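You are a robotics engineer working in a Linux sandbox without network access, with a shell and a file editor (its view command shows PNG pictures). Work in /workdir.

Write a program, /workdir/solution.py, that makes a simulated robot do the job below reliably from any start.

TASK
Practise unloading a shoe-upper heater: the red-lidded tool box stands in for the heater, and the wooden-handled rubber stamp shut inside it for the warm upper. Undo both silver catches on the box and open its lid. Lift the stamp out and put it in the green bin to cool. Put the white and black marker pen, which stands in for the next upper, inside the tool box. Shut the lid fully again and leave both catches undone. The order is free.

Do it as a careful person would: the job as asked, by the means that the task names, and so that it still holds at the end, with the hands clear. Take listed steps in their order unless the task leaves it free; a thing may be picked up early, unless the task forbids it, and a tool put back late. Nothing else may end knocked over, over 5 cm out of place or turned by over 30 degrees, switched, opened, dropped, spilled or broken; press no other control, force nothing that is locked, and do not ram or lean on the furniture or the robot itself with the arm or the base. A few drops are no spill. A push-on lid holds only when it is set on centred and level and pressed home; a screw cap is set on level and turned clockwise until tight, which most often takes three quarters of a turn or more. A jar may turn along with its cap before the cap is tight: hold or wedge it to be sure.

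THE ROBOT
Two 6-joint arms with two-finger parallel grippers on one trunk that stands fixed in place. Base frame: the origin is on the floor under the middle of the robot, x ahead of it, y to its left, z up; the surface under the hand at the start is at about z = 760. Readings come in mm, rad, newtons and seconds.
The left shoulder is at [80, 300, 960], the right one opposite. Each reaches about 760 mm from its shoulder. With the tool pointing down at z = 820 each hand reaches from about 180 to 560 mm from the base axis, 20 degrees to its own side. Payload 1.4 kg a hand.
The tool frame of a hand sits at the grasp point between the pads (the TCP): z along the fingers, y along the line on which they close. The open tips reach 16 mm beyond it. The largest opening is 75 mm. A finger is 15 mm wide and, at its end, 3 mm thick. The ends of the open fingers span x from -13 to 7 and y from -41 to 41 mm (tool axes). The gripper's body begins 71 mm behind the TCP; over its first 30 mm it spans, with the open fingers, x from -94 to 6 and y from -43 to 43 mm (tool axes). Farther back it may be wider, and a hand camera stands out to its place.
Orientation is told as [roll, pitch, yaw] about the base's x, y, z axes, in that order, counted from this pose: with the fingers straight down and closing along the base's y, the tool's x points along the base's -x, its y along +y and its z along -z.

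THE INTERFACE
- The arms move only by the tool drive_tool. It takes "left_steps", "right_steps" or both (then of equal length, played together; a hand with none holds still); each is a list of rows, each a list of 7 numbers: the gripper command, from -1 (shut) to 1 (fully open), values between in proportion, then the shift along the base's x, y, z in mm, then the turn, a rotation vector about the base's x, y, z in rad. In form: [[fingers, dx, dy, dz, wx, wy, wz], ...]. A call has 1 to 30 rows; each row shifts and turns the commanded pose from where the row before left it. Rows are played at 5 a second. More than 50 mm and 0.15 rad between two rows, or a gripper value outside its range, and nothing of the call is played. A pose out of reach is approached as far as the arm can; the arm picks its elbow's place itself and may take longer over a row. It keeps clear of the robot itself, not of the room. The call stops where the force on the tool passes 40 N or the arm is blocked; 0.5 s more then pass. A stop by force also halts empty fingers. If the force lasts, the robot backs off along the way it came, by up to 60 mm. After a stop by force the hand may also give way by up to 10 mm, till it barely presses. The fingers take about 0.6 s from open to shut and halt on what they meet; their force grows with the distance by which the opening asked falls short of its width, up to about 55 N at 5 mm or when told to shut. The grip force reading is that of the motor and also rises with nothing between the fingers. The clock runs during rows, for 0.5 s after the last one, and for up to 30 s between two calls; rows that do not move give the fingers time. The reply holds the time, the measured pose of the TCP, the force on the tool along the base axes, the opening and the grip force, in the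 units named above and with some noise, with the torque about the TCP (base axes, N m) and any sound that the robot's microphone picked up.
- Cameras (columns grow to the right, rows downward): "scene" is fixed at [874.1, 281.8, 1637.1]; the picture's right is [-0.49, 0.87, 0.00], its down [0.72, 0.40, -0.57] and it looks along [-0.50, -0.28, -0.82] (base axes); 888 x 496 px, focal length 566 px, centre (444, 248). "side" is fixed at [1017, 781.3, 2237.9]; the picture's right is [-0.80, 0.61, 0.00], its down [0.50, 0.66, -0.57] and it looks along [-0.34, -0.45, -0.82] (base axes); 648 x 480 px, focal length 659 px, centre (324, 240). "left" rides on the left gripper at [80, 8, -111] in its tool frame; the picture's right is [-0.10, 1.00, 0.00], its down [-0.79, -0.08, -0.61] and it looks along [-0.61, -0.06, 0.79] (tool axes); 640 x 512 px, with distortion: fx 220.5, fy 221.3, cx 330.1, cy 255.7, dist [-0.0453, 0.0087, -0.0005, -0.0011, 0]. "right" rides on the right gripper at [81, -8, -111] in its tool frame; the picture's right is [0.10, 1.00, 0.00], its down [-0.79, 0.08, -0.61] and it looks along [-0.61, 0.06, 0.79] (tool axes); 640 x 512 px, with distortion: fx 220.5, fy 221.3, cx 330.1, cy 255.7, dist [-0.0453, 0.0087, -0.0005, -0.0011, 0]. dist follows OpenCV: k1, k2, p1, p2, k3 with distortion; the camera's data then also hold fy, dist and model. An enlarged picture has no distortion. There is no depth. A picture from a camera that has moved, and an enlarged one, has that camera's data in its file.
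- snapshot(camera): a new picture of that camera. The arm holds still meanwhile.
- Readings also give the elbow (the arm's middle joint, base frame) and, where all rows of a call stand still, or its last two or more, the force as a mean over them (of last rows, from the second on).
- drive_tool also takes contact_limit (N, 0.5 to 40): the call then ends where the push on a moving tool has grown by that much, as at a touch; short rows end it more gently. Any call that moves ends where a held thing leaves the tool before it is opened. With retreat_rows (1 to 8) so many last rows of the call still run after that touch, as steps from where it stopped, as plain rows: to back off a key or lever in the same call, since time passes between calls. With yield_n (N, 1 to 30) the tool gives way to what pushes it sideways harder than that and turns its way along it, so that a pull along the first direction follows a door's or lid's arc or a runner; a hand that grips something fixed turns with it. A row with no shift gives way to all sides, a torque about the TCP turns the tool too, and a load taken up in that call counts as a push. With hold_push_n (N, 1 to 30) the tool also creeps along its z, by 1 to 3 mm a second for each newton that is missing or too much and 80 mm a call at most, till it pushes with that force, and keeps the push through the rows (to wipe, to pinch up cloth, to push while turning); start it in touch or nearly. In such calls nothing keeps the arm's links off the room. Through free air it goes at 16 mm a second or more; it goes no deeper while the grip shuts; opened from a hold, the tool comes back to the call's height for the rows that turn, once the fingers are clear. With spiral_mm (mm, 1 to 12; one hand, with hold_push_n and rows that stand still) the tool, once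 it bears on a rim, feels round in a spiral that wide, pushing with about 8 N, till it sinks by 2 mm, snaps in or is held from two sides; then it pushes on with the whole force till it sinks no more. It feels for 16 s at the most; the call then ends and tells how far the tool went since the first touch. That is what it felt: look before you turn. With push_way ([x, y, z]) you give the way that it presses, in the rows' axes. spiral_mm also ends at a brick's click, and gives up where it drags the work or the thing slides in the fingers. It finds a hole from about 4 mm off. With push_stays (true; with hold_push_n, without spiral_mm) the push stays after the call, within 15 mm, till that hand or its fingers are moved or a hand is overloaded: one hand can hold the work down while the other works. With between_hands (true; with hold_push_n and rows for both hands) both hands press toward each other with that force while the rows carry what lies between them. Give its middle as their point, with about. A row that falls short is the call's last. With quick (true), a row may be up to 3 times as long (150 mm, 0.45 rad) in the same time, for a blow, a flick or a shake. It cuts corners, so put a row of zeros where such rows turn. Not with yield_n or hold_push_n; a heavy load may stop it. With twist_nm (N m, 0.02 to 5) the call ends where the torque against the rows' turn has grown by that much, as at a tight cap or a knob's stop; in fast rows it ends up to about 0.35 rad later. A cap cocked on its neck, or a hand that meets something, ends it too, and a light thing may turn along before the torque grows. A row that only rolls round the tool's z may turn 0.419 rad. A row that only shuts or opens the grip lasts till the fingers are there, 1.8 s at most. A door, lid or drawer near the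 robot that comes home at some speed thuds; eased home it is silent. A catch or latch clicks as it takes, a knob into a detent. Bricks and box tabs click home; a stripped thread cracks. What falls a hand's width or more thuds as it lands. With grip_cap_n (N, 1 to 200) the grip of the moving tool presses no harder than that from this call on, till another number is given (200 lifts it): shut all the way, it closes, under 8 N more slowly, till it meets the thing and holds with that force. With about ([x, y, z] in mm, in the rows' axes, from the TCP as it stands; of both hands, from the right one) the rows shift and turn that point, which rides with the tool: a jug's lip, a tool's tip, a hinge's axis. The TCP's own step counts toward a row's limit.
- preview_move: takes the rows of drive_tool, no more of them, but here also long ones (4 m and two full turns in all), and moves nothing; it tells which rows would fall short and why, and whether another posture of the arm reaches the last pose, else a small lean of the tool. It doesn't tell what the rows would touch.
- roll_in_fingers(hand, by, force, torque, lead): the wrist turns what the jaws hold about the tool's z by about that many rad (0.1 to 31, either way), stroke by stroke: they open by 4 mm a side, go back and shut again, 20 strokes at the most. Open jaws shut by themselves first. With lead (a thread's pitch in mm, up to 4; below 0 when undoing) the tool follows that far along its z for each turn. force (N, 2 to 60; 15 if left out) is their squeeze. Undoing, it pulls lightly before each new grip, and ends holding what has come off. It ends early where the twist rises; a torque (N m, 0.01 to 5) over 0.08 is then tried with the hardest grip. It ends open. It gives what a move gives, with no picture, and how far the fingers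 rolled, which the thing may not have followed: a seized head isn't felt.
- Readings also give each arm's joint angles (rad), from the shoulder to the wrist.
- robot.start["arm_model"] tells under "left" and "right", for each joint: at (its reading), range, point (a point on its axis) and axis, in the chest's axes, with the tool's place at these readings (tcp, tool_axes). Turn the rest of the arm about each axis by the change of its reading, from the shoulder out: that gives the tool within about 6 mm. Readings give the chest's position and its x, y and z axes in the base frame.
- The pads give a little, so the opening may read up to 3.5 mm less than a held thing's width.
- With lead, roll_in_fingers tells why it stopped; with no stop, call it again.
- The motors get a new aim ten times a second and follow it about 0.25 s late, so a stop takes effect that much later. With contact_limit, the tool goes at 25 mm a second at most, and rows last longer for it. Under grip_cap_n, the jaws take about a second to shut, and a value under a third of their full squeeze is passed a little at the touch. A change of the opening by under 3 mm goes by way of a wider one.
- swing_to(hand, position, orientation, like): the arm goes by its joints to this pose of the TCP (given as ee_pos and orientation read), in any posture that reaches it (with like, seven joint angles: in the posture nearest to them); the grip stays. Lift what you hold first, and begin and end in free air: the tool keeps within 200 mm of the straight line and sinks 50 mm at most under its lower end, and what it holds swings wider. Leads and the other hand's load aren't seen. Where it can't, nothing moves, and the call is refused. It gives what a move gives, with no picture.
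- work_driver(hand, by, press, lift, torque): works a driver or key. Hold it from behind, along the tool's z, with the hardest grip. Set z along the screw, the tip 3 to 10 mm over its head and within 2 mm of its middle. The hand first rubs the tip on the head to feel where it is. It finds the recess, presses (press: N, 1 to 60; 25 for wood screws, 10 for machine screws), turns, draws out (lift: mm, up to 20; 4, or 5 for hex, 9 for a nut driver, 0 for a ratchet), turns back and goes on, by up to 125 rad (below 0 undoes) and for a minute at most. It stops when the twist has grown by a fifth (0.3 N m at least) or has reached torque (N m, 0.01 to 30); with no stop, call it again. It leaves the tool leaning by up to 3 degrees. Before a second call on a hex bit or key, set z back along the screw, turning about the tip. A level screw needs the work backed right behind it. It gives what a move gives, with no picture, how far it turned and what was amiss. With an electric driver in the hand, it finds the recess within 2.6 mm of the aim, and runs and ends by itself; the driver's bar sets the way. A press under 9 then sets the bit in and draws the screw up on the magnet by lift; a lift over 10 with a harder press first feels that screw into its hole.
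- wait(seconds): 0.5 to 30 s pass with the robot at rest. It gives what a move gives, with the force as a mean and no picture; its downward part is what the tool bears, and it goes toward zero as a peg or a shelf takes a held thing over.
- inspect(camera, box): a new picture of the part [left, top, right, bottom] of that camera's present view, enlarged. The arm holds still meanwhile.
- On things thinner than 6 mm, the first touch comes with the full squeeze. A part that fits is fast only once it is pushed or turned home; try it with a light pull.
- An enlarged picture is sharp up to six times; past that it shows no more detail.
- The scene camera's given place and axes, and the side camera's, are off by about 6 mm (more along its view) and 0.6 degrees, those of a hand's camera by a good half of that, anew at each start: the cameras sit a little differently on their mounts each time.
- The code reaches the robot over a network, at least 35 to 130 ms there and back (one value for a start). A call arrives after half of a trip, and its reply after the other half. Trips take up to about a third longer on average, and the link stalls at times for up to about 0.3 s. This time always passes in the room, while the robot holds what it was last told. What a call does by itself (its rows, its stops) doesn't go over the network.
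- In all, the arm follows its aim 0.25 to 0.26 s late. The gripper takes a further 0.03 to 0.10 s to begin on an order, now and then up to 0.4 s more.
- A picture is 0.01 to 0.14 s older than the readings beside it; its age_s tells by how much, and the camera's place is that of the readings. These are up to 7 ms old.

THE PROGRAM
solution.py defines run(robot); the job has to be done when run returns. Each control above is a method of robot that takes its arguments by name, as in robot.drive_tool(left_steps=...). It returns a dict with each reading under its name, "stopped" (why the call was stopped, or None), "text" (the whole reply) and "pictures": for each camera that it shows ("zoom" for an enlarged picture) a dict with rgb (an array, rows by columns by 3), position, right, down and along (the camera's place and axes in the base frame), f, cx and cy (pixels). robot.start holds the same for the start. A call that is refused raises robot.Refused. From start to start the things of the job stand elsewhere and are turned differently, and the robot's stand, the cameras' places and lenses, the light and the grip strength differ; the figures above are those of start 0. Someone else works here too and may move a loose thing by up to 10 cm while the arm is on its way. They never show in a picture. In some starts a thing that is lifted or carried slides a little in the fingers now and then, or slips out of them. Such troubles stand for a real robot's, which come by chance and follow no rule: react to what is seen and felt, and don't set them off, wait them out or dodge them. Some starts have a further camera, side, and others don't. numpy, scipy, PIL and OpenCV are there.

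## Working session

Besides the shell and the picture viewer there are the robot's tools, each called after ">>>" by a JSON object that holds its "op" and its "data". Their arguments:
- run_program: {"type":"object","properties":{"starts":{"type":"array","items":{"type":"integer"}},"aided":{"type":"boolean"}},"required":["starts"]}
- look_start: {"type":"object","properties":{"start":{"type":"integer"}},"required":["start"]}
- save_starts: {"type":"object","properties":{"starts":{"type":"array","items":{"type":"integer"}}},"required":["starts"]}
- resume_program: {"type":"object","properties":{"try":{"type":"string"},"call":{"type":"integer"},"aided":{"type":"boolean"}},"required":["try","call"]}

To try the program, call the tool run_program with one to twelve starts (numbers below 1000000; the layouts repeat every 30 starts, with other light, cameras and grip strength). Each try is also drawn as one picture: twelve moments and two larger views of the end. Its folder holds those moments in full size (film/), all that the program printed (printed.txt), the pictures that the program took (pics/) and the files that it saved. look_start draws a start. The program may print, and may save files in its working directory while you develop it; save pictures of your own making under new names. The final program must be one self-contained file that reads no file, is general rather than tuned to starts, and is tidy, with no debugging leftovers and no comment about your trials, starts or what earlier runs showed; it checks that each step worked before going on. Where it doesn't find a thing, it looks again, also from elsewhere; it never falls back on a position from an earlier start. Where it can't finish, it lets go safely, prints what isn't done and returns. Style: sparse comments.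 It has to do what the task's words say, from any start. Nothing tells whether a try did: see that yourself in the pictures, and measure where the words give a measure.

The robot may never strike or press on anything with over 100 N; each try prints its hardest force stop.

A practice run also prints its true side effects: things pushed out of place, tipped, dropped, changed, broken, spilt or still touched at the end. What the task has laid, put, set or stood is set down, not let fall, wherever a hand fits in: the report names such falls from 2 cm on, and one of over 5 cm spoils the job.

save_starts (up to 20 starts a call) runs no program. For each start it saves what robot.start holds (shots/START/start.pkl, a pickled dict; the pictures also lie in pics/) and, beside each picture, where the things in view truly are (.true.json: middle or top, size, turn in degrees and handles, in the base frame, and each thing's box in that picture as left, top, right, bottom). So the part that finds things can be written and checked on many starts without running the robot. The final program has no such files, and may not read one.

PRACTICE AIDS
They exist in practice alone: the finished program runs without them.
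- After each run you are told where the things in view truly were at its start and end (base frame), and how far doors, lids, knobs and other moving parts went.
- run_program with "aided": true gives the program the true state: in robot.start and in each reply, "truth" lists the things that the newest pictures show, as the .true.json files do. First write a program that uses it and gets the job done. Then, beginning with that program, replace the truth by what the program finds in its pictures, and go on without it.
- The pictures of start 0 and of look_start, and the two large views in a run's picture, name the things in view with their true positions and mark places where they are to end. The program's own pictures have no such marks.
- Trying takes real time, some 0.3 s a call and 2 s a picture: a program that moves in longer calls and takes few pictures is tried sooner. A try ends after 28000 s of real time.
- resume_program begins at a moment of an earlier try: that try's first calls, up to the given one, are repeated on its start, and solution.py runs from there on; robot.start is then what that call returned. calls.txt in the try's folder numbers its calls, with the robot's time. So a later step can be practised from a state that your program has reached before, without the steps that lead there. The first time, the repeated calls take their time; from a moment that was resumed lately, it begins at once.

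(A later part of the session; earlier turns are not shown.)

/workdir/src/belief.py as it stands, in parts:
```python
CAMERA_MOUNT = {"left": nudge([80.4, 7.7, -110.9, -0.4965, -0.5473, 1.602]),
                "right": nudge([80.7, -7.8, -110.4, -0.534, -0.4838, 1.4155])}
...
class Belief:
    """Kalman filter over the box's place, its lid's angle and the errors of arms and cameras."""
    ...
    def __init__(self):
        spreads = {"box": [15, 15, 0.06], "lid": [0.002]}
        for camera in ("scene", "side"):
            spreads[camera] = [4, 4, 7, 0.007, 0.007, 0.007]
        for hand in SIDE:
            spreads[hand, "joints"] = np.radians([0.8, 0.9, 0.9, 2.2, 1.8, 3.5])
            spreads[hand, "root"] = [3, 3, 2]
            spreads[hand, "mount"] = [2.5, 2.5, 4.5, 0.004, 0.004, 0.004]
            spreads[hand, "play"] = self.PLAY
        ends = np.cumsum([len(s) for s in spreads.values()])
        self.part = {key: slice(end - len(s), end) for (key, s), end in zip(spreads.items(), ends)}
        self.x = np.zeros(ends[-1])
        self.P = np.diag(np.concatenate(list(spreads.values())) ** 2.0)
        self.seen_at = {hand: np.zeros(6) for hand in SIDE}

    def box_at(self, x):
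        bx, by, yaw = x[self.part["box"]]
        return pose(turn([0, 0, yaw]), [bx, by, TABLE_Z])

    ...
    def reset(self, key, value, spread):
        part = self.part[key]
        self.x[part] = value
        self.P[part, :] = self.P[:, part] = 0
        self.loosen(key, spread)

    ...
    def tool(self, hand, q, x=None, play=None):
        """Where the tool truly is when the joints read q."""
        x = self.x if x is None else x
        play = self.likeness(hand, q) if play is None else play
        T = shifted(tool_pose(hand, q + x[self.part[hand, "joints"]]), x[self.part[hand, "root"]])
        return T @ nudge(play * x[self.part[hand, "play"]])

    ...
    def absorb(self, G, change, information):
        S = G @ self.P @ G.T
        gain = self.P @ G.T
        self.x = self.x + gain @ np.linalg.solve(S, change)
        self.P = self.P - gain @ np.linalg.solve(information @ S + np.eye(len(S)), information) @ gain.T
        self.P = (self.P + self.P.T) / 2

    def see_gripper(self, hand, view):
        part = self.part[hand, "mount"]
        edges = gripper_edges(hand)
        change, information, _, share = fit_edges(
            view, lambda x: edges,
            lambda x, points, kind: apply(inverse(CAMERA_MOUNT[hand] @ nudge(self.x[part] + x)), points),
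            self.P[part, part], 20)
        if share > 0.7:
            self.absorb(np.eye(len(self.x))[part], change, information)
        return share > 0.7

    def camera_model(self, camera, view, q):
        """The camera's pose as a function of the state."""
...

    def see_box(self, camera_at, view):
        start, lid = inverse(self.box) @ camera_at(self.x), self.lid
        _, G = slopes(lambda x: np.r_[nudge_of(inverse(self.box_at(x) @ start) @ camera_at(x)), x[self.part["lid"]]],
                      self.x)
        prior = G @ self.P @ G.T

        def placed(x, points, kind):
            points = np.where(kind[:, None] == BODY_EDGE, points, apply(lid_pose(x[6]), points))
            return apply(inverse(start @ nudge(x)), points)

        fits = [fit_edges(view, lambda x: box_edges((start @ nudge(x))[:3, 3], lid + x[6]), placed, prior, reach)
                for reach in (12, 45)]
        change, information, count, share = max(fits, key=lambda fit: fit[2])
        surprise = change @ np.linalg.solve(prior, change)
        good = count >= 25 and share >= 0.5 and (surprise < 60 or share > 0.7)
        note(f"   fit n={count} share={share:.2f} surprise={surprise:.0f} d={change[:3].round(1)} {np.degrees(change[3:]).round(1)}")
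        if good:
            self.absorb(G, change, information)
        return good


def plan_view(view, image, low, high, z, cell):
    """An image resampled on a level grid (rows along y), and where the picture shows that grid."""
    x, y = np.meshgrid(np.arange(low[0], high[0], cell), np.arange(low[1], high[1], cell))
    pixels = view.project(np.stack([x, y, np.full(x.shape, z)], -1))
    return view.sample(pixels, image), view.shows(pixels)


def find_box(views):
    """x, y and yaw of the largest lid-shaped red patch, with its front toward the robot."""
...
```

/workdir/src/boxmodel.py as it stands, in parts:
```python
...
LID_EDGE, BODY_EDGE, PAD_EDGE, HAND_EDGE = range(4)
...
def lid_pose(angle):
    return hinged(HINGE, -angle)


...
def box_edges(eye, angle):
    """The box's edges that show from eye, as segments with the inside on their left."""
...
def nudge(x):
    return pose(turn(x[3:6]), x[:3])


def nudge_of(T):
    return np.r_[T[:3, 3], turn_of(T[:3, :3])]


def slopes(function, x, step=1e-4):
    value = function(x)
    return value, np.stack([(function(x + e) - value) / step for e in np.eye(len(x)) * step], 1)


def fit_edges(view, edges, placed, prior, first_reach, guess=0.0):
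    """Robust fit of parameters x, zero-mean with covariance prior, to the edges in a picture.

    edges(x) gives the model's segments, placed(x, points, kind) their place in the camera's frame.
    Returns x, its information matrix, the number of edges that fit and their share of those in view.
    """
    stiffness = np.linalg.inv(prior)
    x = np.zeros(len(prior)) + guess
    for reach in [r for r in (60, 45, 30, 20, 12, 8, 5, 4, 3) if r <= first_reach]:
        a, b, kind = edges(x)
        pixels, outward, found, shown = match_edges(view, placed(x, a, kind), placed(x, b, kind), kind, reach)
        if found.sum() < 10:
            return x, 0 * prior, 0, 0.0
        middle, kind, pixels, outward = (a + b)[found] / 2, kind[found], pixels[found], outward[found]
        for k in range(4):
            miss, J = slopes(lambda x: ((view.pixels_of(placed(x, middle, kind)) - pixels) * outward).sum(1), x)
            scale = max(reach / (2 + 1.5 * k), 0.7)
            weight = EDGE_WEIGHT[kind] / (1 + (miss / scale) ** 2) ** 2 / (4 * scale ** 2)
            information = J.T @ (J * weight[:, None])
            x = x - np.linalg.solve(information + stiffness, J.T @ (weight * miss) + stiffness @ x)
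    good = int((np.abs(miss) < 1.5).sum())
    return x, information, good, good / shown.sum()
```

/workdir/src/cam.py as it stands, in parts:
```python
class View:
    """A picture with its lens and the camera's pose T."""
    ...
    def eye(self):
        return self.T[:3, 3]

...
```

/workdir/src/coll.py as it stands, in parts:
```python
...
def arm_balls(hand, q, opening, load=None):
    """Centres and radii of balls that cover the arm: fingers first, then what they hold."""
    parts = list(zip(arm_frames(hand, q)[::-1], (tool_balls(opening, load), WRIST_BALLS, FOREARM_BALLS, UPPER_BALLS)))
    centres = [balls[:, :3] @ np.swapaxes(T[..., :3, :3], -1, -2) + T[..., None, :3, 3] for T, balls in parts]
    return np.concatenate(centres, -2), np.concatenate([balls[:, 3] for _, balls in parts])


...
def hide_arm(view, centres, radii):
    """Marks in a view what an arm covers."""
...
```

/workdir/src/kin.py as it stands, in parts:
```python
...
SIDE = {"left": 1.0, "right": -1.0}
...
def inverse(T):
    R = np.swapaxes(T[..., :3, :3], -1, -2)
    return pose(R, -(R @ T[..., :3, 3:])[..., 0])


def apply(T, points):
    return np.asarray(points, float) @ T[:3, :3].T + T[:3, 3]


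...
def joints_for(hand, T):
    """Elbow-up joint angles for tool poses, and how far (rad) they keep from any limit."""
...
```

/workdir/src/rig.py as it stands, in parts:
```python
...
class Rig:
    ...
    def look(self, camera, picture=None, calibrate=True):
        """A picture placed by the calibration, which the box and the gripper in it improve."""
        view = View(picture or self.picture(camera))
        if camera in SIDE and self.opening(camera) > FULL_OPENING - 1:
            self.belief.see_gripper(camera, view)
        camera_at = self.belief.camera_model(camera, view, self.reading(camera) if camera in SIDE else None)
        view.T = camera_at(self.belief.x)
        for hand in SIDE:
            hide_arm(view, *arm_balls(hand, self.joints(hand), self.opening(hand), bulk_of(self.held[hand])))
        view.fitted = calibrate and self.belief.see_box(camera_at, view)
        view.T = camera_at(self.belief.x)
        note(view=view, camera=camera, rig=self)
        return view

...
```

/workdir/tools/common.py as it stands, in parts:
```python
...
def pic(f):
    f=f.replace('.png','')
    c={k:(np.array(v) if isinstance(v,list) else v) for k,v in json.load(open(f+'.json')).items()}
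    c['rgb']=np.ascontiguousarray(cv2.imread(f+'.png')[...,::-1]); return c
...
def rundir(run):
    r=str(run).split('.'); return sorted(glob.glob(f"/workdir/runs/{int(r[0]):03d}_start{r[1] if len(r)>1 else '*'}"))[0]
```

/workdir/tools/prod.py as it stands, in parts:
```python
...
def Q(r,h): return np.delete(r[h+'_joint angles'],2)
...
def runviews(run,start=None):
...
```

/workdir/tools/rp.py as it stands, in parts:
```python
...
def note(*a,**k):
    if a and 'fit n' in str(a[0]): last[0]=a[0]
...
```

```bash
cd /workdir; cat src/lid.py; cat tools/prod.py; cat nn sm
```

```text
LID_RADIUS, LID_BALANCE, LID_WEIGHT = 208.0, 70.0, 3.4


def cheapest(options, complaint):
    """Of (costs, ...) tuples, the one with the lowest cost, with that cost's index in place of the costs."""
    costs, *rest = min(options, key=lambda option: option[0].min())
    note("   cheapest", complaint, [round(float(option[0].min()), 1) for option in options])
    if np.isinf(costs.min()):
        raise Trouble(complaint)
    return (costs.argmin(), *rest)


def catch_is_undone(scene, view, x):
    """Under the rim, a fastened catch shows bright against the dark body."""
    def brightness(across):
        points = np.stack(grid(x + np.array(across), [-104], np.arange(110, 120)), 1)
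        return np.median(view.sample(view.project(apply(scene.box, points))).max(-1)) + 5

    contrast = brightness([-8, -4, 0, 4, 8]) / brightness([-32, -28, 28, 32])
    note("catch", x, round(contrast, 2), truth(scene))
    return contrast < 1.4


def undo_catch(scene, x):
    """Presses the catch's tab until it snaps out, then folds the catch down."""
    rig = scene.rig
    tilt, heading = grid([35, 45, 55, 65], np.arange(-30, 31, 10))
    stops = [[x, -150, 200], [x, -121, 158], [x, -121, 142], [x, -160, 160], [x, -127, 138], [x, -142, 104]]
    moves = with_tip(leaning(tilt, heading)[:, None], np.array(stops))
    cost = np.abs(tilt - 45) / 20 + np.abs(heading) / 20
    k, hand = cheapest([(scene.space(hand).rate(scene.box @ moves, cost + 5 * (hand == "right")), hand) for hand in SIDE],
                       "a catch is out of reach")
    above, over, tab, aside, behind, down = moves[k]
    if catch_is_undone(scene, scene.come_to_box(hand, scene.box @ above), x):
        return
    rig.set_fingers(hand, 0, 10)
    for aim_y in (0, 3, -3, 5):
        rig.glide(hand, scene.box @ over)
        rig.look(hand)
        rig.settle(hand, scene.box @ shifted(over, [0, aim_y, 0]))
        pressed = scene.box @ shifted(tab, [0, aim_y, 0])
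        rig.glide(hand, pressed, 6)
        for force in (3, 5, 6.5, 8, 10, 12):
            rig.track(hand, [pressed], scene.box[:3, :3] @ [0, -0.5 * (force - 3), -force])
            if apply(inverse(scene.box) @ rig.tool(hand), TIP)[1] < -135:
                break
        note(f"snap {force}", apply(inverse(scene.box) @ rig.tool(hand), TIP))
        for T, step in ((aside, 20), (over, 20), (behind, 12), (down, 8), (above, 25)):
            rig.glide(hand, scene.box @ T, step)
        scene.belief.loosen("box", [1, 1, 0.004])
        if catch_is_undone(scene, rig.look(hand), x):
            rig.set_fingers(hand, FULL_OPENING)
            return
    raise Trouble("a catch stays fastened")


def at_lid_edge(grip, angle, depth, opening, tilt=None):
    """The tool astride the lid's front wall, whose edge lies on the lower pad that far from its tip."""
    x, roll, low_heading, high_heading, high_tilt = grip
    if tilt is None:
        tilt = np.interp(angle, [4, 15, 45, 62, 72, 85], [72, 90, 92, 100, 100, 92])
        tilt = tilt + (high_tilt - 92) * ramp(angle, 85, 105)
    heading = low_heading + (high_heading - low_heading) * ramp(angle, 50, 105)
    R = euler("XZX", tilt - 90, heading, 0) @ leaning(90, 0, roll)
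    pad = np.stack(np.broadcast_arrays(0, -np.sign(R[..., 2, 1]) * opening / 2, 16 - depth), -1)
    edge = np.stack(np.broadcast_arrays(x, HINGE[1] - LID_RADIUS, RIM_Z), -1)
    return with_tip(R, apply(lid_pose(np.radians(angle)), edge), pad)


class LidStroke:
    """One hand's way with the lid's edge round the hinge."""

    def __init__(self, scene, places, ends, low_tilt=None):
        self.scene, self.rig = scene, scene.rig
        grips = np.array(grid(places, [90, -90], [-15, 0, 15, 30], np.arange(-20, 41, 10), [72, 80, 88]), float)
        x, roll, low_heading, high_heading, high_tilt = grips
        options = []
        for hand, widest in product(SIDE, ends):
            cost = ((x != 0) + (roll < 0) / 4 + (low_heading / 15) ** 2 + (high_heading / 30) ** 2
                    + ((high_heading - low_heading) / 30) ** 2 + (high_tilt - 72) / 30 + (105 - widest) / 7)
            for angle, depths, opening, tilt in ((widest, (-25, 28), 45, None), (62, (30,), 20, None), (30, (32,), 75, None),
                                                 (20, (20,), 75, low_tilt), (1, (-30, 10), 75, None)):
                space = scene.space(hand, np.radians(angle))
                space.opening = opening
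                moves = np.stack([at_lid_edge(grips, angle, depth, opening, tilt) for depth in depths], 1)
                cost = cost + space.rate(scene.box @ moves, np.where(np.isinf(cost), np.inf, 0), arm_room=3) / 2
            options.append((cost, hand, widest))
        k, self.hand, self.widest = cheapest(options, "the lid is out of reach")
        self.grip, self.at_lip = grips[:, k], abs(x[k]) < 35
        note("stroke", self.hand, self.grip)

    def pose(self, angle, depth, opening=FULL_OPENING, tilt=None, shift=(0, 0, 0)):
        return self.scene.box @ shifted(at_lid_edge(self.grip, angle, depth, opening, tilt), shift)

    def astride(self, depth):
        return self.pose(105, depth, 45, shift=[0, 0, -14 if self.at_lip else -18.5])

    def bearing(self, angle, ahead):
        """The force that holds the lid, sloping that much toward the hinge."""
        a = np.radians(angle)
        moment = LID_WEIGHT * np.sin(np.radians(LID_BALANCE) - a)
        return self.scene.box[:3, :3] @ [0, ahead, 1] * moment / (np.cos(a) + ahead * np.sin(a))

    def carry(self, angle, depth, opening=FULL_OPENING, ahead=0.0, tilt=None, share=1.0):
        """Moves with the lid's edge resting on the lower pad."""
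        self.rig.glide(self.hand, self.pose(angle, depth, opening, tilt), 8, share * self.bearing(angle, ahead), opening)
        note_lid(self, ("carry", angle, depth))

    def pinch(self, force):
        self.rig.set_fingers(self.hand, 0, force)
        note_lid(self, "pinch")
        if self.rig.opening(self.hand) < 0.5:
            raise Trouble("the fingers don't hold the lid")

    def swing(self, angle, depth):
        """Moves with the lid's wall pinched. A pinch that thins as the wall turns in it stops a move, harmlessly."""
        for _ in range(4):
            try:
                T = self.pose(angle, depth, self.rig.opening(self.hand))
                self.rig.glide(self.hand, T, 6, self.bearing(angle, np.tan(np.radians(angle))))
                note_lid(self, ("swing", angle, depth))
                return
            except Slip:
                continue

    def depth(self):
        """How far from its tip the lower pad meets the arc of the lid's edge."""
        T = inverse(self.scene.box) @ self.rig.tool(self.hand)
        tip = (apply(T, [0, -np.sign(T[2, 1]) * self.rig.opening(self.hand) / 2, 16]) - HINGE)[1:]
        depths = np.arange(0, 70)
        return depths[np.abs(np.linalg.norm(tip - np.outer(depths, T[1:3, 2]), axis=1) - LID_RADIUS).argmin()]

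    def lift(self):
        """Raises the lid by its lip and slips the lower pad in under its edge."""
        rig, hand = self.rig, self.hand
        rig.glide(hand, self.pose(0, 0, shift=[0, -23, -11]))
        rig.look(hand)
        rig.settle(hand, self.pose(0, 0, shift=[0, -23, -11]))
        rig.glide(hand, self.pose(0, 0, shift=[0, -3, -10]), 6)
        inward = self.scene.box[:3, :3] @ [0, 1.3, 0]
        rig.track(hand, [self.pose(0, 0, shift=[0, -2, -8])], inward)
        rig.track(hand, [self.pose(0, 0, shift=[0, -2, z]) for z in (-3, 0)], inward + np.outer([1.5, 3], UP))
        for angle in (4, 10, 20):
            a = np.radians(angle)
            push = self.bearing(angle, np.tan(a)) + inward * np.cos(a) - 1.3 * UP * np.sin(a)
            rig.glide(hand, self.pose(angle, -1), 10, push)
            note_lid(self, ("lift", angle))
            if not -22 < (rig.tool(hand) - self.pose(angle, -1))[2, 3] < 11:
                rig.glide(hand, self.pose(0, 0, shift=[0, -45, 3.6 * angle - 14]), 15)
                raise Trouble("the lid doesn't come up with the finger")
        self.carry(32, 14, ahead=0.5)
        depth = self.depth()
        if depth < 9:
            for angle in (20, 10, 4, 2):
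                self.carry(angle, depth, ahead=np.tan(np.radians(angle)) + 0.2)
            self.ease_home(2, depth - 4)
            raise Trouble("the finger doesn't get past the lid's lip")

    def lay_back(self):
        """Pinches the lid's wall before it tips over, and takes it to its stop."""
        rig, hand, widest = self.rig, self.hand, self.widest
        for angle, opening, ahead in ((44, 58, 0.3), (54, 40, 0.1), (62, 24, 0)):
            self.carry(angle, np.clip(self.depth() + 2, 20, 40), opening, ahead)
        depth = np.clip(self.depth(), 26, 42)
        self.pinch(9)
        for angle in (72, 80, (80 + widest) / 2, widest):
            self.swing(angle, np.interp(angle, [80, 100], [depth, 28]))
        rig.set_fingers(hand, 50)
        rig.glide(hand, self.pose(widest, -50, 35), 20)

    def draw_over(self):
        """Pinches the open lid's wall and draws it over its balance."""
        rig, hand = self.rig, self.hand
        rig.look(hand)
        rig.set_fingers(hand, 45)
        rig.settle(hand, self.astride(-35), 3)
        rig.glide(hand, self.astride(25))
        self.pinch(25)
        for angle in (100, 94, 86):
            self.swing(angle, 23)
        self.pinch(10)
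        for angle in (75, 64, 56, 50):
            self.swing(angle, 23)
        rig.track(hand, [rig.tool(hand)], self.bearing(45, 0))
        rig.set_fingers(hand, FULL_OPENING)
        note_lid(self, "loose")

    def lower(self):
        """Lets the lid down on the lower pad, which only slides under the edge while it is steep."""
        scene = self.scene
        for angle, tilt in ((30, 75), (22, 56)):
            self.carry(angle, np.clip(self.depth(), 25, 65), tilt=tilt)
        self.carry(20, 24, tilt=55, ahead=0.2)
        scene.belief.reset("lid", np.radians(20), [0.05])
        scene.place_box({camera: self.rig.picture(camera) for camera in ("scene", self.hand)})
        note("half", np.degrees(scene.belief.lid), truth(scene))
        ajar = 2 if self.at_lip else 1.2
        for angle, depth, tilt in ((14, 12, 58), (6, 8, 65), (ajar, 5, 70)):
            self.carry(angle, depth, tilt=tilt)
        self.ease_home(ajar, -7)

    def ease_home(self, ajar, depth):
        """Draws the pad out, bit by bit, until it can sink past the rim."""
        rig, hand = self.rig, self.hand
        for out in (0, 7, 15, 25):
            self.carry(ajar, depth - out, tilt=70, share=0.8)
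            way = poses_between(rig.tool(hand), self.pose(0, depth - out + 1, tilt=70, shift=-9 * UP), 1.3)
            rig.track(hand, way, np.linspace(0.8 * self.bearing(ajar, 0), -0.7 * UP, len(way)))
            note_lid(self, "down")
            if rig.tool(hand)[2, 3] < way[-1, 2, 3] + 6:
                break
        rig.glide(hand, self.pose(0, -50))

    def leave(self):
        """Withdraws the hand if it is still at the lid, and looks how that stands."""
        rig, hand = self.rig, self.hand
        if self.depth():
            rig.set_fingers(hand, max(rig.asked[hand], 40))
            rig.glide(hand, rig.tool(hand) @ pose(p=-(self.depth() + 40) * UP))
        rig.set_fingers(hand, FULL_OPENING)
        self.scene.read_lid(hand)


def open_lid(scene):
    stroke = LidStroke(scene, [0], [101, 95, 88, 82])
    scene.come_to_box(stroke.hand, stroke.pose(0, 0, shift=[0, -38, 27]))
    try:
        stroke.lift()
        stroke.lay_back()
    finally:
        stroke.leave()
    if not scene.lid_is_open:
        raise Trouble("the lid didn't open")


def shut_lid(scene):
    stroke = LidStroke(scene, [0, 20, -20, 65, -65, 155, -155], [105], 55)
    scene.reach(stroke.hand, stroke.astride(-35))
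    try:
        stroke.draw_over()
        stroke.lower()
    finally:
        stroke.leave()
    if scene.lid_is_open:
        raise Trouble("the lid didn't shut")
from common import *
import os
def note(*a,level=1,**k): 
    if VERB[0]>=level and a: print(*a)
VERB=[0]
for m in ['cam','boxmodel','coll','belief','rig','plan','things','grasps','scene','lid','carry','job']:
    if os.path.exists(f'/workdir/src/{m}.py'): exec(compile(open(f'/workdir/src/{m}.py').read(),f'/workdir/src/{m}.py','exec'))
def calib(s):
    B,log=pickle.load(open(f'/workdir/runs/008_start{s}/log.pkl','rb'))
    return B@pose(p=[0,-3.5,0]),log
def Q(r,h): return np.delete(r[h+'_joint angles'],2)
class Fake:
    def __init__(s,d): s.start=dict(d)
def fakejob(s):
    d,T=load(s); B=trueB(T); f=Fake(d)
    for h in SIDE: f.start[h+'_joint angles']=np.insert(REST,2,0)
    j=Scene(f); j.belief.reset('box',[*B[:2,3],np.arctan2(B[1,0],B[0,0])],[1,1,.01]); j.home=j.box; return j,d,T,B
def frame(t,z): return pose(turn([0,0,np.radians(t['yaw'])]),[*t['centre'][:2],z])
def fakescene(s):
    j,d,T,B=fakejob(s)
    j.where[PEN]=frame(T['marker pen'],769); j.where[BIN]=frame(T['counting bin'],795); j.where[STAMP]=B@pose(p=[50,0,43])
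    j.bench_views=[View(d['pictures'][c]) for c in j.rig.fixed_cameras]
    return j
def off(*a): return ''
def truth(*a): return ''
def runviews(run,start=None):
    d=rundir(run)
    L=pickle.load(open(d+'/log.pkl','rb'))
    fs=sorted(f for f in glob.glob(d+'/pics/*.png') if not f.split('/')[-1].startswith('000'))
    snaps=[i for i,c in enumerate(L['calls']) if c[0] in('snapshot','inspect')]
    n0=min([int(os.path.basename(f)[:-5]) for f in glob.glob(d+'/[0-9]*.ckpt')]+[10**6])%10**6
    fs=fs[-len(snaps):]; out=[]
    for v in L['views']:
        k=[j for j,i in enumerate(snaps) if i<=v['n']-n0 and L['calls'][i][1]['camera']==v['camera']]
        f=fs[k[-1]] if k else d+f"/pics/000_{v['camera']}.png"
        out.append(dict(v,file=f,call=L['calls'][snaps[k[-1]] if k else 0][2],now=[c[2] for c in L['calls'][:v['n']-n0+1] if 'left_opening' in c[2]][-1]))
    return out
def mkview(v):
    w=View(pic(v['file'])); w.T=v['T']
    for h in SIDE: hide_arm(w,*arm_balls(h,v['q'][h],v['op'][h],v.get('load',{}).get(h)))
    return w
def draw(im,w,shape,T,col):
    m=np.zeros(im.shape[:2],np.uint8)
    for pieces in shape.parts.values():
        m[:]=0
        for p in pieces: cv2.fillConvexPoly(m,cv2.convexHull(np.int32(w.project(apply(T,p))+.5)),1)
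        cv2.drawContours(im,cv2.findContours(m,cv2.RETR_LIST,cv2.CHAIN_APPROX_NONE)[0],-1,col,1)
#!/bin/bash
# nn RUN[.START] [from] [to]
r=${1%%.*}; s='*'; [[ $1 == *.* ]] && s=${1##*.}
d=$(ls -d /workdir/runs/$(printf %03d $r)_start$s); grep -Ev "fit n=|settle [0-3]|match 0\.[0-3]|cheapest" $d/notes.txt | awk -v a=${2:-0} -v b=${3:-9999} '$1>=a && $1<=b' | sed -E 's/ +/ /g; s/\[ /[/g; s/ \]/]/g; s/\.([] ,])/\1/g; s/np\.int64//' | sed -E 's/np.(int|float)64//g' | sed -E "/@/s/box \[[^]]*\] -[0-9.]* true/true/" | cut -c1-170
#!/bin/bash
# sm RUN : summary of each start
for d in /workdir/runs/$(printf %03d $1)_*; do echo "-- ${d##*/}"; /workdir/nn $1.${d##*start} | grep -E "${2:-TROUBLE|gripped|taken|set down|heard|stopped|stroke|pen False|stamp False|None}" | cut -c1-75 | tr '\n' ';'; echo; done
```

```bash
cd /workdir; cat tools/ed.py; python3 - <<'E'
import re
p='/workdir/src/belief.py'; s=open(p).read()
a=s.index('    def see_box('); b=s.index('def plan_view')
new='''    def see_box(self, camera, camera_at, view):
        """Fits the box's edges. If a hand's view fits far better once its calibration is doubted, the doubt is kept."""
        start, lid = inverse(self.box) @ camera_at(self.x), self.lid
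        _, G = slopes(lambda x: np.r_[nudge_of(inverse(self.box_at(x) @ start) @ camera_at(x)), x[self.part["lid"]]],
                      self.x)

        def placed(x, points, kind):
            points = np.where(kind[:, None] == BODY_EDGE, points, apply(lid_pose(x[6]), points))
            return apply(inverse(start @ nudge(x)), points)

        def fit_with(P):
            return best_fit(view, lambda x: box_edges((start @ nudge(x))[:3, 3], lid + x[6]), placed, G @ P @ G.T)

        P, fit, wide = self.P, fit_with(self.P), ""
        if camera in SIDE and fit.share < 0.7:
            doubt = np.zeros(len(self.x))
            for key in ("joints", "root", "play"):
                doubt[self.part[camera, key]] = self.spreads[self.part[camera, key]] ** 2
            freer = fit_with(P + np.diag(doubt))
            if freer.count > 1.2 * fit.count + 5 and freer.share > 0.6:
                P, fit, wide = P + np.diag(doubt), freer, "wide"
        surprise = fit.x @ np.linalg.solve(G @ P @ G.T, fit.x)
        good = fit.count >= 25 and fit.share >= 0.5 and (surprise < 60 or fit.share > 0.7)
        note(f"   fit n={fit.count} share={fit.share:.2f} surprise={surprise:.0f} d={fit.x[:3].round(1)} {np.degrees(fit.x[3:]).round(1)} {wide}")
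        if good:
            self.P = P
            self.absorb(G, fit.x, fit.information)
        return good


'''
s=s[:a]+new+s[b:]
s=s.replace('''        self.P = np.diag(np.concatenate(list(spreads.values())) ** 2.0)
''','''        self.spreads = np.concatenate(list(spreads.values()))
        self.P = np.diag(self.spreads ** 2)
''')
s=s.replace('''        change, information, _, share = fit_edges(
            view, lambda x: edges,
            lambda x, points, kind: apply(inverse(CAMERA_MOUNT[hand] @ nudge(self.x[part] + x)), points),
            self.P[part, part], 20)
        if share > 0.7:
            self.absorb(np.eye(len(self.x))[part], change, information)
        return share > 0.7
''','''        fit = fit_edges(view, lambda x: edges,
                        lambda x, points, kind: apply(inverse(CAMERA_MOUNT[hand] @ nudge(self.x[part] + x)), points),
                        self.P[part, part], 20)
        if fit.share > 0.7:
            self.absorb(np.eye(len(self.x))[part], fit.x, fit.information)
''')
open(p,'w').write(s)
p='/workdir/src/boxmodel.py'; s=open(p).read()
s=s.replace("return x, 0 * prior, 0, 0.0","return Fit(x, 0 * prior, 0, 0.0)").replace("return x, information, good, good / shown.sum()","return Fit(x, information, good, good / shown.sum())")
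s=s.replace("def fit_edges(","Fit = namedtuple(\"Fit\", \"x information count share\")\n\n\ndef fit_edges(")
s+='''

def best_fit(view, edges, placed, prior):
    """The best of several edge fits; more are tried while it is poor."""
    draws = np.random.default_rng(0).multivariate_normal(np.zeros(len(prior)), prior, 3)
    best = fit_edges(view, edges, placed, prior, 12)
    for reach, guess in [(45, 0.0), (30, None), *[(30, sign * draw) for draw in draws for sign in (1, -1)], (20, None)]:
        fit = fit_edges(view, edges, placed, prior, reach, best.x if guess is None else guess)
        best = max(best, fit, key=lambda fit: fit.count)
        if best.share > 0.75:
            break
    return best
'''
open(p,'w').write(s)
p='/workdir/src/rig.py'; s=open(p).read()
s=s.replace("self.belief.see_box(camera_at, view)","self.belief.see_box(camera, camera_at, view)")
open(p,'w').write(s)
E
cd tools; export OMP_NUM_THREADS=1 OPENBLAS_NUM_THREADS=1; (python3 rp.py 32,34,35 old > /tmp/old.txt 2>&1 &  python3 rp.py 32,34,35 > /tmp/new.txt 2>&1; wait); paste -d'\n' /tmp/old.txt /tmp/new.txt | cut -c1-150
```

```text
def sub(f,a,b):
    f='/workdir/src/'+f+'.py' if '/' not in f else f
    s=open(f).read(); assert s.count(a)==1,(f,s.count(a),a); open(f,'w').write(s.replace(a,b))
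32.10 61 r72 r73 r69 76 76 r38! r55 r65 r25! r72 74 80 77 74 86 57 79 78
32.10 61 r74 r76 r69 76 76 r62W r61 r68 r13! r72 74 80 77 74 86 80W 79 70
32.11 67 r57 r81 r70 88 76 61 39! 57 62 61 64 48! 47!
32.11 74 r64 r80 r69 87W 76 62 39! 61 64 58 66 64W 55
32.12 82 r78 r86 r75 82 83 77 74 79 77 85 54 73 84
32.12 82 r78 r86 r75 82 83 77 74 79 77 85 77W 80 80
32.13 85 r58 r38! r73 79 80 r36! r14! r60 r31! r64 76 84 71 74 94 73 79 84
32.13 85 r58 r40! r73 79 80 r36! r14! r60 r31! r64 76 84 71 74 94 73 79 84
32.14 70 r84 r87 r74 87 89 75 54 77 76 74 57 74 72
32.14 70 r84 r87 r74 87 89 75 82W 69 75 73 75W 74 74
32.6 54 r68 r87 r73 86 81 76 48! 77 65 50 72 65 48!
32.6 54 r68 r87 r73 86 81 76 82W 76 78 75 77 64 88
32.7 53 r69 r78 r66 72 70 67 35! 67 70 72 55 63 67
32.7 72 r72 r76 r66 73 70 65 61W 70W 72 75 74W 70 63
32.9 64 r52 r71 r60 83 91 71 89 75 73 60 74 80 83
32.9 64 r55 r73 r60 83 91 71 89 75 73 77W 71 72 87
34.15 51 r53 r66 r66 78 71 72 69 73 72 60 70 73 80
34.15 51 r54 r66 r66 78 72 74 70 73 72 83W 77W 73 81
34.16 79 r76 r77 r72 97 87 70 67 81 76 87 68 83 84
34.16 79 r76 r77 r72 97 87 70 67 81 76 87 68 83 84
34.17 75 r77 r80 r86 83 82 79 63 80 75 75 70 75 67
34.17 75 r77 r80 r86 83 82 79 87W 81W 75 74 72 73 69
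34.18 74 r78 r77 r81 89 83 r53! r0! r0! r0! r62 r28! r59 77 84 83 73 55 71 76 81
34.18 74 r78 r77 r81 89 83 r53! r0! r0! r0! r62 r70W r47! 77 84 83 73 87W 71 77 80
34.20 68 r86 r81 r64 76 73 61 47! 66 59 69 41! 51 43!
34.20 69 r86 r81 r64 76 73 61 47! 65 59 68 67W 58 53
34.27 48! r54 r48! r64 87 75 97
34.27 49! r54 r64W r72 87 75 97
35.19 71 r67 r75 r68 86 81 r76 r82 r44! r38! r47! 79 73 72 75 69 75 79 74
35.19 71 r67 r75 r68 86 81 r76 r82 r44! r38! r47! 79 73 72 75 90W 78W 78 79
35.21 70 r90 r82 r73 77 68 72 66 76 73 85 77 79 82
35.21 74 r90 r82 r73 77 69 73 74 77 73 88 76 86 88
35.22 56 r55 r71 r61 77 72 67 70 70 63 86 70 59 67
35.22 56 r55 r71 r61 77 72 67 70 70 63 86 70 59 90W
35.23 82 r78 r80 r88 79 74 78 82 79 60 68 60 74 77
35.23 82 r78 r80 r88 79 74 78 82 79 79W 87 74 73 81
35.24 19! r77 r78 r76 64 34! 31! 38! 30! 22! 30! 56 35! 61 26! 18!
35.24 19! r77 r78 r76 66 83W 79 74 82 88 80 68 69W 78W 72 84
35.26 75 r70 r72 r63 74 67 59 31! 57 63 52 53 62 65
35.26 75 r70 r72 r63 74 67 59 66W 47! 68W 66W 67W 64 57
35.28 80 r34! r41! r55 73 66 r0! r0! r46! r33! r39! 67 60 64 79 64 64 78 69 71
35.28 80 r55 r72W r71 73 66 r52! r0! r69W r57! r44! 69 64 65 78 87W 69 72 72 79
35.57 64 r59 r67 r56 89 78 92
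35.57 64 r59 r67 r56 89 78 92
[0.671, 0.867] 55
[0.715, 0.932] 163
```

```bash
cd /workdir/tools; export OMP_NUM_THREADS=1 OPENBLAS_NUM_THREADS=1; cat > rp2.py <<'E'
from prod import *
last=['']
def note(*a,**k):
    if a and 'fit n' in str(a[0]): last[0]=a[0]
import prod; prod.note=note
for r in sys.argv[1].split(','):
    V=[v for v in runviews(r)]; b=Belief(); out=[]
    b.reset('box',find_box([View(pic(v['file'])) for v in V[:2] if v['camera'] not in SIDE]),[15,15,.06])
    stop=[int(l.split()[0]) for l in open(rundir(r)+'/notes.txt') if "('lift', 4)" in l or ' handle ' in l and 'cheapest' not in l][0]
    for v in V:
        if v['n']>stop: break
        c=v['camera']; w=View(pic(v['file'])); now=v['now']
        if c not in SIDE and not v['fitted']: continue
        if c in SIDE and now[c+'_opening']>74: b.see_gripper(c,w)
        at=b.camera_model(c,w,Q(now,c) if c in SIDE else None); w.T=at(b.x)
        for h in SIDE: hide_arm(w,*arm_balls(h,joints_for(h,b.tool(h,Q(now,h)))[0],v['op'][h],v['load'][h]))
        if c in SIDE: T0=inverse(b.box)@b.tool(c,Q(now,c))
        g=b.see_box(c,at,w)
        if c=='left':
            T1=inverse(b.box)@b.tool(c,Q(now,c))
            print(r,v['n'],c,last[0][7:30],'W' if 'wide' in last[0] else ' ','tcp',T1[:3,3].round(0),'d',(T1-T0)[:3,3].round(1),np.degrees(b.x[b.part[c,'joints']]).round(1))
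E
python3 rp2.py 32.6,32.14 > /tmp/a.txt & python3 rp2.py 34.17,35.24 > /tmp/b.txt; wait; cat /tmp/a.txt /tmp/b.txt | tr -s ' '
```

```text
32.6 0 left n=30 share=0.54 surpris tcp [ -38. -241. 131.] d [-1.8 5.9 1.3] [ 0.3 -0.2 -0.2 -1. -0.3 -1.6]
32.6 8 left n=166 share=0.86 surpri tcp [ -2. -180. 282.] d [ 3.6 -10.2 5.7] [ 0.3 -0.7 0.2 -1.8 -0. -0.9]
32.6 10 left n=113 share=0.81 surpri tcp [ 98. -164. 289.] d [ 2.3 -2. 1.1] [ 0.5 -0.8 0.1 -1.9 0. -0.7]
32.6 14 left n=123 share=0.76 surpri tcp [ 113. -162. 213.] d [ 0.4 -2.7 0.5] [ 0.6 -0.9 0.3 -2.1 -0. -0.7]
32.6 17 left n=75 share=0.82 surpris W tcp [ 109. -134. 171.] d [-2.3 -3.1 -1.3] [ 0.4 -1. 0.7 -2.5 0.5 -0.7]
32.6 28 left n=120 share=0.76 surpri tcp [ 112. -162. 212.] d [1.5 0.3 1.2] [ 0.1 -0.8 0.4 -2.3 -0.1 -1.1]
32.6 31 left n=124 share=0.78 surpri tcp [-111. -164. 213.] d [2.3 0.2 0.1] [ 0.1 -1. 0.5 -2.1 -0.2 -0.9]
32.6 34 left n=82 share=0.75 surpris tcp [-112. -135. 172.] d [-0.4 -1.3 -0. ] [-0.1 -1. 0.6 -2.1 -0.3 -1. ]
32.6 45 left n=126 share=0.77 surpri tcp [-111. -163. 210.] d [ 0.3 0.6 -0.2] [-0.1 -1. 0.6 -2.1 -0.3 -1. ]
32.6 48 left n=67 share=0.64 surpris tcp [ 1. -147. 192.] d [ 0.6 -0.1 1.2] [-0.1 -1.1 0.7 -2.3 -0.4 -1. ]
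32.6 50 left n=53 share=0.88 surpris tcp [ 1. -133. 151.] d [ 0.1 -0.9 -0.7] [-0.1 -1. 0.7 -2.3 -0.4 -1.1]
32.14 0 left n=51 share=0.70 surpris tcp [ -42. -348. 125.] d [-1.5 2.4 -0.5] [ 0. -0. -0. -0.8 0.2 0.6]
32.14 8 left n=153 share=0.87 surpri tcp [ -4. -182. 341.] d [-0.4 -0.9 -1.2] [-0.2 -0.2 0. -0.5 0.5 0.2]
32.14 10 left n=140 share=0.89 surpri tcp [ 168. -132. 270.] d [ 2.7 -0.6 -2.5] [-0.2 0.2 -0.2 -0.6 0.4 0.2]
32.14 14 left n=121 share=0.75 surpri tcp [ 112. -161. 212.] d [ 0.9 -2.5 -0.9] [-0.1 0.1 0.1 -0.7 0.4 0.3]
32.14 17 left n=75 share=0.82 surpris W tcp [ 107. -135. 171.] d [-3.2 -3.3 -0. ] [-0.3 -0.2 0.4 -1.1 0.7 -0.1]
32.14 30 left n=109 share=0.69 surpri tcp [ 112. -162. 214.] d [1.5 0.3 0.4] [-0.5 -0.1 0.4 -1.1 0.4 -0.2]
32.14 33 left n=118 share=0.75 surpri tcp [-110. -161. 217.] d [2.5 1.8 1.2] [-0.3 -0.4 0.5 -0.9 0.3 0.1]
32.14 36 left n=74 share=0.73 surpris tcp [-113. -133. 174.] d [-0.5 -0.8 -0.3] [-0.4 -0.4 0.6 -1. 0.2 -0. ]
32.14 48 left n=122 share=0.75 surpri W tcp [-109. -159. 208.] d [ 2.2 1.5 -1.3] [-0.1 -0.3 0.5 -0.6 0.7 0.4]
32.14 51 left n=74 share=0.74 surpris tcp [ -0. -143. 191.] d [-0.5 0.9 0.9] [-0.2 -0.2 0.3 -0.6 0.5 0.3]
32.14 53 left n=37 share=0.74 surpris tcp [ -0. -129. 152.] d [-0.1 0.2 -0.1] [-0.2 -0.2 0.3 -0.6 0.5 0.3]
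34.17 5 left n=67 share=0.75 surpris tcp [ -91. -348. 125.] d [ 4. -9. -0.6] [ 0.5 0.4 0.2 2.3 2.4 -3.1]
34.17 14 left n=128 share=0.83 surpri tcp [ -12. -121. 291.] d [-6.7 0.4 -2.7] [-0.1 0.6 0.1 2.5 2.5 -3.8]
34.17 16 left n=124 share=0.82 surpri tcp [ 109. -126. 272.] d [-2.6 -0.2 1.3] [-0.1 0.4 0.2 2.9 2.7 -3.9]
34.17 22 left n=126 share=0.79 surpri tcp [ 112. -162. 209.] d [-0.7 -2.8 -3.3] [ 0. 0.1 0.8 2.7 2.7 -3.6]
34.17 25 left n=80 share=0.87 surpris W tcp [ 107. -134. 172.] d [-3.3 -1.8 2.1] [-0.2 -0.2 1. 2.4 3.1 -3.8]
34.17 37 left n=126 share=0.81 surpri W tcp [ 111. -163. 211.] d [ 1.7 0.1 -1.8] [-0.2 0. 0.9 2.8 2.2 -4.1]
34.17 42 left n=118 share=0.75 surpri tcp [-110. -158. 215.] d [2.5 3.1 0.8] [ 0.2 -0.3 1.1 2.9 2.6 -3.5]
34.17 45 left n=78 share=0.74 surpris tcp [-112. -134. 170.] d [-0.6 -1.3 -0.5] [-0. -0.3 1.3 2.7 2.4 -3.6]
34.17 57 left n=116 share=0.72 surpri tcp [-110. -159. 209.] d [ 1.5 0.4 -1. ] [ 0. -0.5 1.6 2.7 2.5 -3.6]
34.17 62 left n=74 share=0.73 surpris tcp [ -2. -144. 189.] d [-0.7 2.5 -0.8] [-0.1 -0.4 1.1 3.1 2.5 -3.6]
34.17 64 left n=33 share=0.69 surpris tcp [ -2. -130. 153.] d [ 0.1 -0.1 -0.6] [-0. -0.4 1. 3.1 2.6 -3.5]
35.24 5 left n=17 share=0.19 surpris tcp [ -97. -351. 133.] d [0. 0. 0.] [0. 0. 0. 0. 0. 0.]
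35.24 14 left n=105 share=0.66 surpri tcp [ 1. -117. 309.] d [ 4.4 10. 16.2] [ 0.6 -1. -0.6 -2.6 -0.3 -2. ]
35.24 16 left n=119 share=0.83 surpri W tcp [ 127. -135. 266.] d [12.4 -5.1 -5.5] [ 1.8 -0.9 0.1 -3.4 0.3 0.8]
35.24 22 left n=136 share=0.79 surpri tcp [ 121. -170. 212.] d [-2.5 -5.6 4. ] [ 0.9 -1.4 0.9 -5.2 -0. -1. ]
35.24 25 left n=66 share=0.74 surpris tcp [ 120. -144. 169.] d [-0.1 -1. -1. ] [ 0.9 -1.2 1. -5.5 0. -1.1]
35.24 39 left n=139 share=0.82 surpri tcp [ 120. -172. 213.] d [-0.2 -0.4 0.7] [ 0.8 -1.1 0.9 -5.6 -0. -1.1]
35.24 41 left n=83 share=0.88 surpris tcp [ 118. -141. 173.] d [-0.6 -0.5 -0.1] [ 0.7 -1.1 1. -5.7 -0.1 -1.2]
35.24 52 left n=136 share=0.80 surpri tcp [ 120. -171. 212.] d [ 0.1 -0.4 0.6] [ 0.7 -1.1 0.9 -5.7 -0.1 -1.3]
35.24 57 left n=108 share=0.68 surpri tcp [-107. -171. 214.] d [-1.2 -0.8 -1.6] [ 0.7 -0.8 0.7 -5.9 -0. -1.3]
35.24 60 left n=80 share=0.69 surpris W tcp [-105. -140. 171.] d [ 0.2 -4.7 0.5] [ 0.5 -1.1 1. -5.6 0.6 -0.8]
35.24 73 left n=130 share=0.78 surpri W tcp [-106. -166. 209.] d [2.2 2.3 0.5] [ 0.8 -1.2 1. -5.9 0.7 -0.8]
35.24 78 left n=78 share=0.72 surpris tcp [ 8. -157. 194.] d [-0.8 -0.6 0.8] [ 0.8 -1.2 1. -6. 0.7 -0.7]
35.24 80 left n=43 share=0.84 surpris tcp [ 9. -143. 157.] d [ 0.4 -1.2 -0.4] [ 0.8 -1. 1. -6.2 0.7 -0.8]
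```

```bash
cd /workdir; ./nn 35.26 150 300 | grep -v "@" | head -70; cat tools/ov.py
```

```text
150 taken 17.0 15.8 [-1.9 1.8 3] [-1.5 -0.1 -7.5]
153 == checkpoint
153 place [0 15 21.6] z [0.8 3.7 -9.3] y [-2.4 9.1 3.4]
157 green bin [292.9 -83.8 795] match 0.57 share 0.02 [46]
157 green bin [292 -94.4 795] match 0.63 share 0.03 [102]
157 green bin [303.1 -86.2 795] match 0.56 share 0.03 [62]
157 green bin [294.5 -90.7 795] match 0.64 share 0.04 [108]
157 green bin [297.3 -91.9 795] match 0.61 share 0.04 [95]
157 green bin [315.8 -72.6 795] match 0.66 share 0.05 [154]
157 again green bin False
157 place [-0 15 21.6] z [0.8 3.7 -9.3] y [-2.4 9.1 3.4]
160 green bin [298.6 -81.2 795] match 0.69 share 0.05 [221]
160 green bin [298.3 -82.1 795] match 0.69 share 0.05 [224]
160 green bin [316.8 -72.9 795] match 0.72 share 0.06 [265]
160 green bin [316.5 -72.2 795] match 0.72 share 0.06 [265]
160 green bin [316.4 -72.3 795] match 0.72 share 0.06 [262]
160 green bin [315.7 -72.4 795] match 0.73 share 0.07 [250]
160 again green bin False
160 place [-0 15 21.6] z [0.8 3.7 -9.3] y [-2.4 9.1 3.4]
165 settle 4 2.3
167 set down [-0.8 1.7 0.5] [3.9 0.1 11.9]
173 green bin [288.9 -82.9 795] match 0.58 share 0.03 [43]
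173 green bin [292 -94.4 795] match 0.62 share 0.03 [97]
173 green bin [300.8 -84.5 795] match 0.57 share 0.03 [62]
173 green bin [292.9 -93.2 795] match 0.63 share 0.04 [100]
173 green bin [280 -98.7 795] match 0.54 share 0.03 [27]
173 green bin [315.8 -72.6 795] match 0.65 share 0.04 [144]
173 again green bin False
173 again marker pen False
173 == checkpoint
176 marker pen [640.7 93.2 773] match 0.49 share 0.68 [716]
176 seek marker pen None
180 seek marker pen None
184 marker pen [221.4 -226.7 769] match 0.47 share 0.38 [138]
184 seek marker pen None
188 marker pen [635.6 93.4 773] match 0.48 share 0.43 [260]
188 marker pen [182.6 -115.9 769] match 0.61 share 0.15 [118]
188 marker pen [171.4 -123.2 769] match 0.61 share 0.16 [123]
188 marker pen [224.9 -90.7 769] match 0.40 share 0.13 [55]
188 seek marker pen None
192 seek marker pen None
195 seek marker pen None
199 seek marker pen None
199 TROUBLE the marker pen can't be found
199 == checkpoint
203 marker pen [640.7 92.5 773] match 0.55 share 0.70 [727]
203 seek marker pen None
207 seek marker pen None
211 seek marker pen None
216 marker pen [636.6 94.6 773] match 0.51 share 0.43 [259]
216 marker pen [180.9 -122.1 773] match 0.43 share 0.20 [112]
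216 marker pen [219.3 -93.5 769] match 0.44 share 0.12 [50]
216 seek marker pen None
220 seek marker pen None
223 seek marker pen None
226 marker pen [905.8 -137.9 769] match 0.46 share 0.17 [16]
226 seek marker pen None
226 TROUBLE the marker pen can't be found
226 == checkpoint
230 marker pen [640.7 92.5 773] match 0.54 share 0.69 [701]
230 seek marker pen None
234 seek marker pen None
238 seek marker pen None
243 marker pen [635.8 94.8 773] match 0.51 share 0.44 [240]
243 marker pen [224.9 -90.7 769] match 0.42 share 0.12 [53]
243 seek marker pen None
247 seek marker pen None
250 seek marker pen None
253 marker pen [656.6 -426.6 769] match 0.44 share 0.20 [8]
253 seek marker pen None
from prod import *
# ov.py run n,n,n [cols] [w] : views with hidden mask outline
run=sys.argv[1]; ns=eval('['+sys.argv[2]+']'); ims=[]
for v in runviews(run):
    if v['n'] in ns:
        w=mkview(v); im=w.rgb.copy()
        cs,_=cv2.findContours(np.uint8(w.hidden),cv2.RETR_LIST,cv2.CHAIN_APPROX_NONE); cv2.drawContours(im,cs,-1,(0,200,255),1)
        a,b,k=box_edges(apply(inverse(v['box']),w.eye),v['lid'])
        for p in w.project(apply(v['box'],a)): cv2.circle(im,(int(p[0]+.5),int(p[1]+.5)),1,(255,255,0),-1)
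        cv2.putText(im,f"{v['n']} {v['camera']} {v['fitted']}",(5,25),0,0.8,(255,255,0),2); ims.append(im)
cols=int(sys.argv[3]) if len(sys.argv)>3 else 3; W=int(sys.argv[4]) if len(sys.argv)>4 else 540
save('/workdir/v/a.png',tile(ims,cols,(W,int(W*.8))))
```

```bash
cd /workdir/tools; grep -E "^17[36] .*pen" ../runs/035_start26/notes.txt; python3 ov.py 35.26 172,173,175,176,187,179 3 560
```

```text
173    marker pen [638.   90.2 773. ] match 0.36 share 0.67 [752]
173    marker pen [639.1  92.3 773. ] match 0.36 share 0.67 [772]
173 again marker pen False
176    marker pen [640.7  93.2 773. ] match 0.49 share 0.68 [716]
176 seek marker pen None
```

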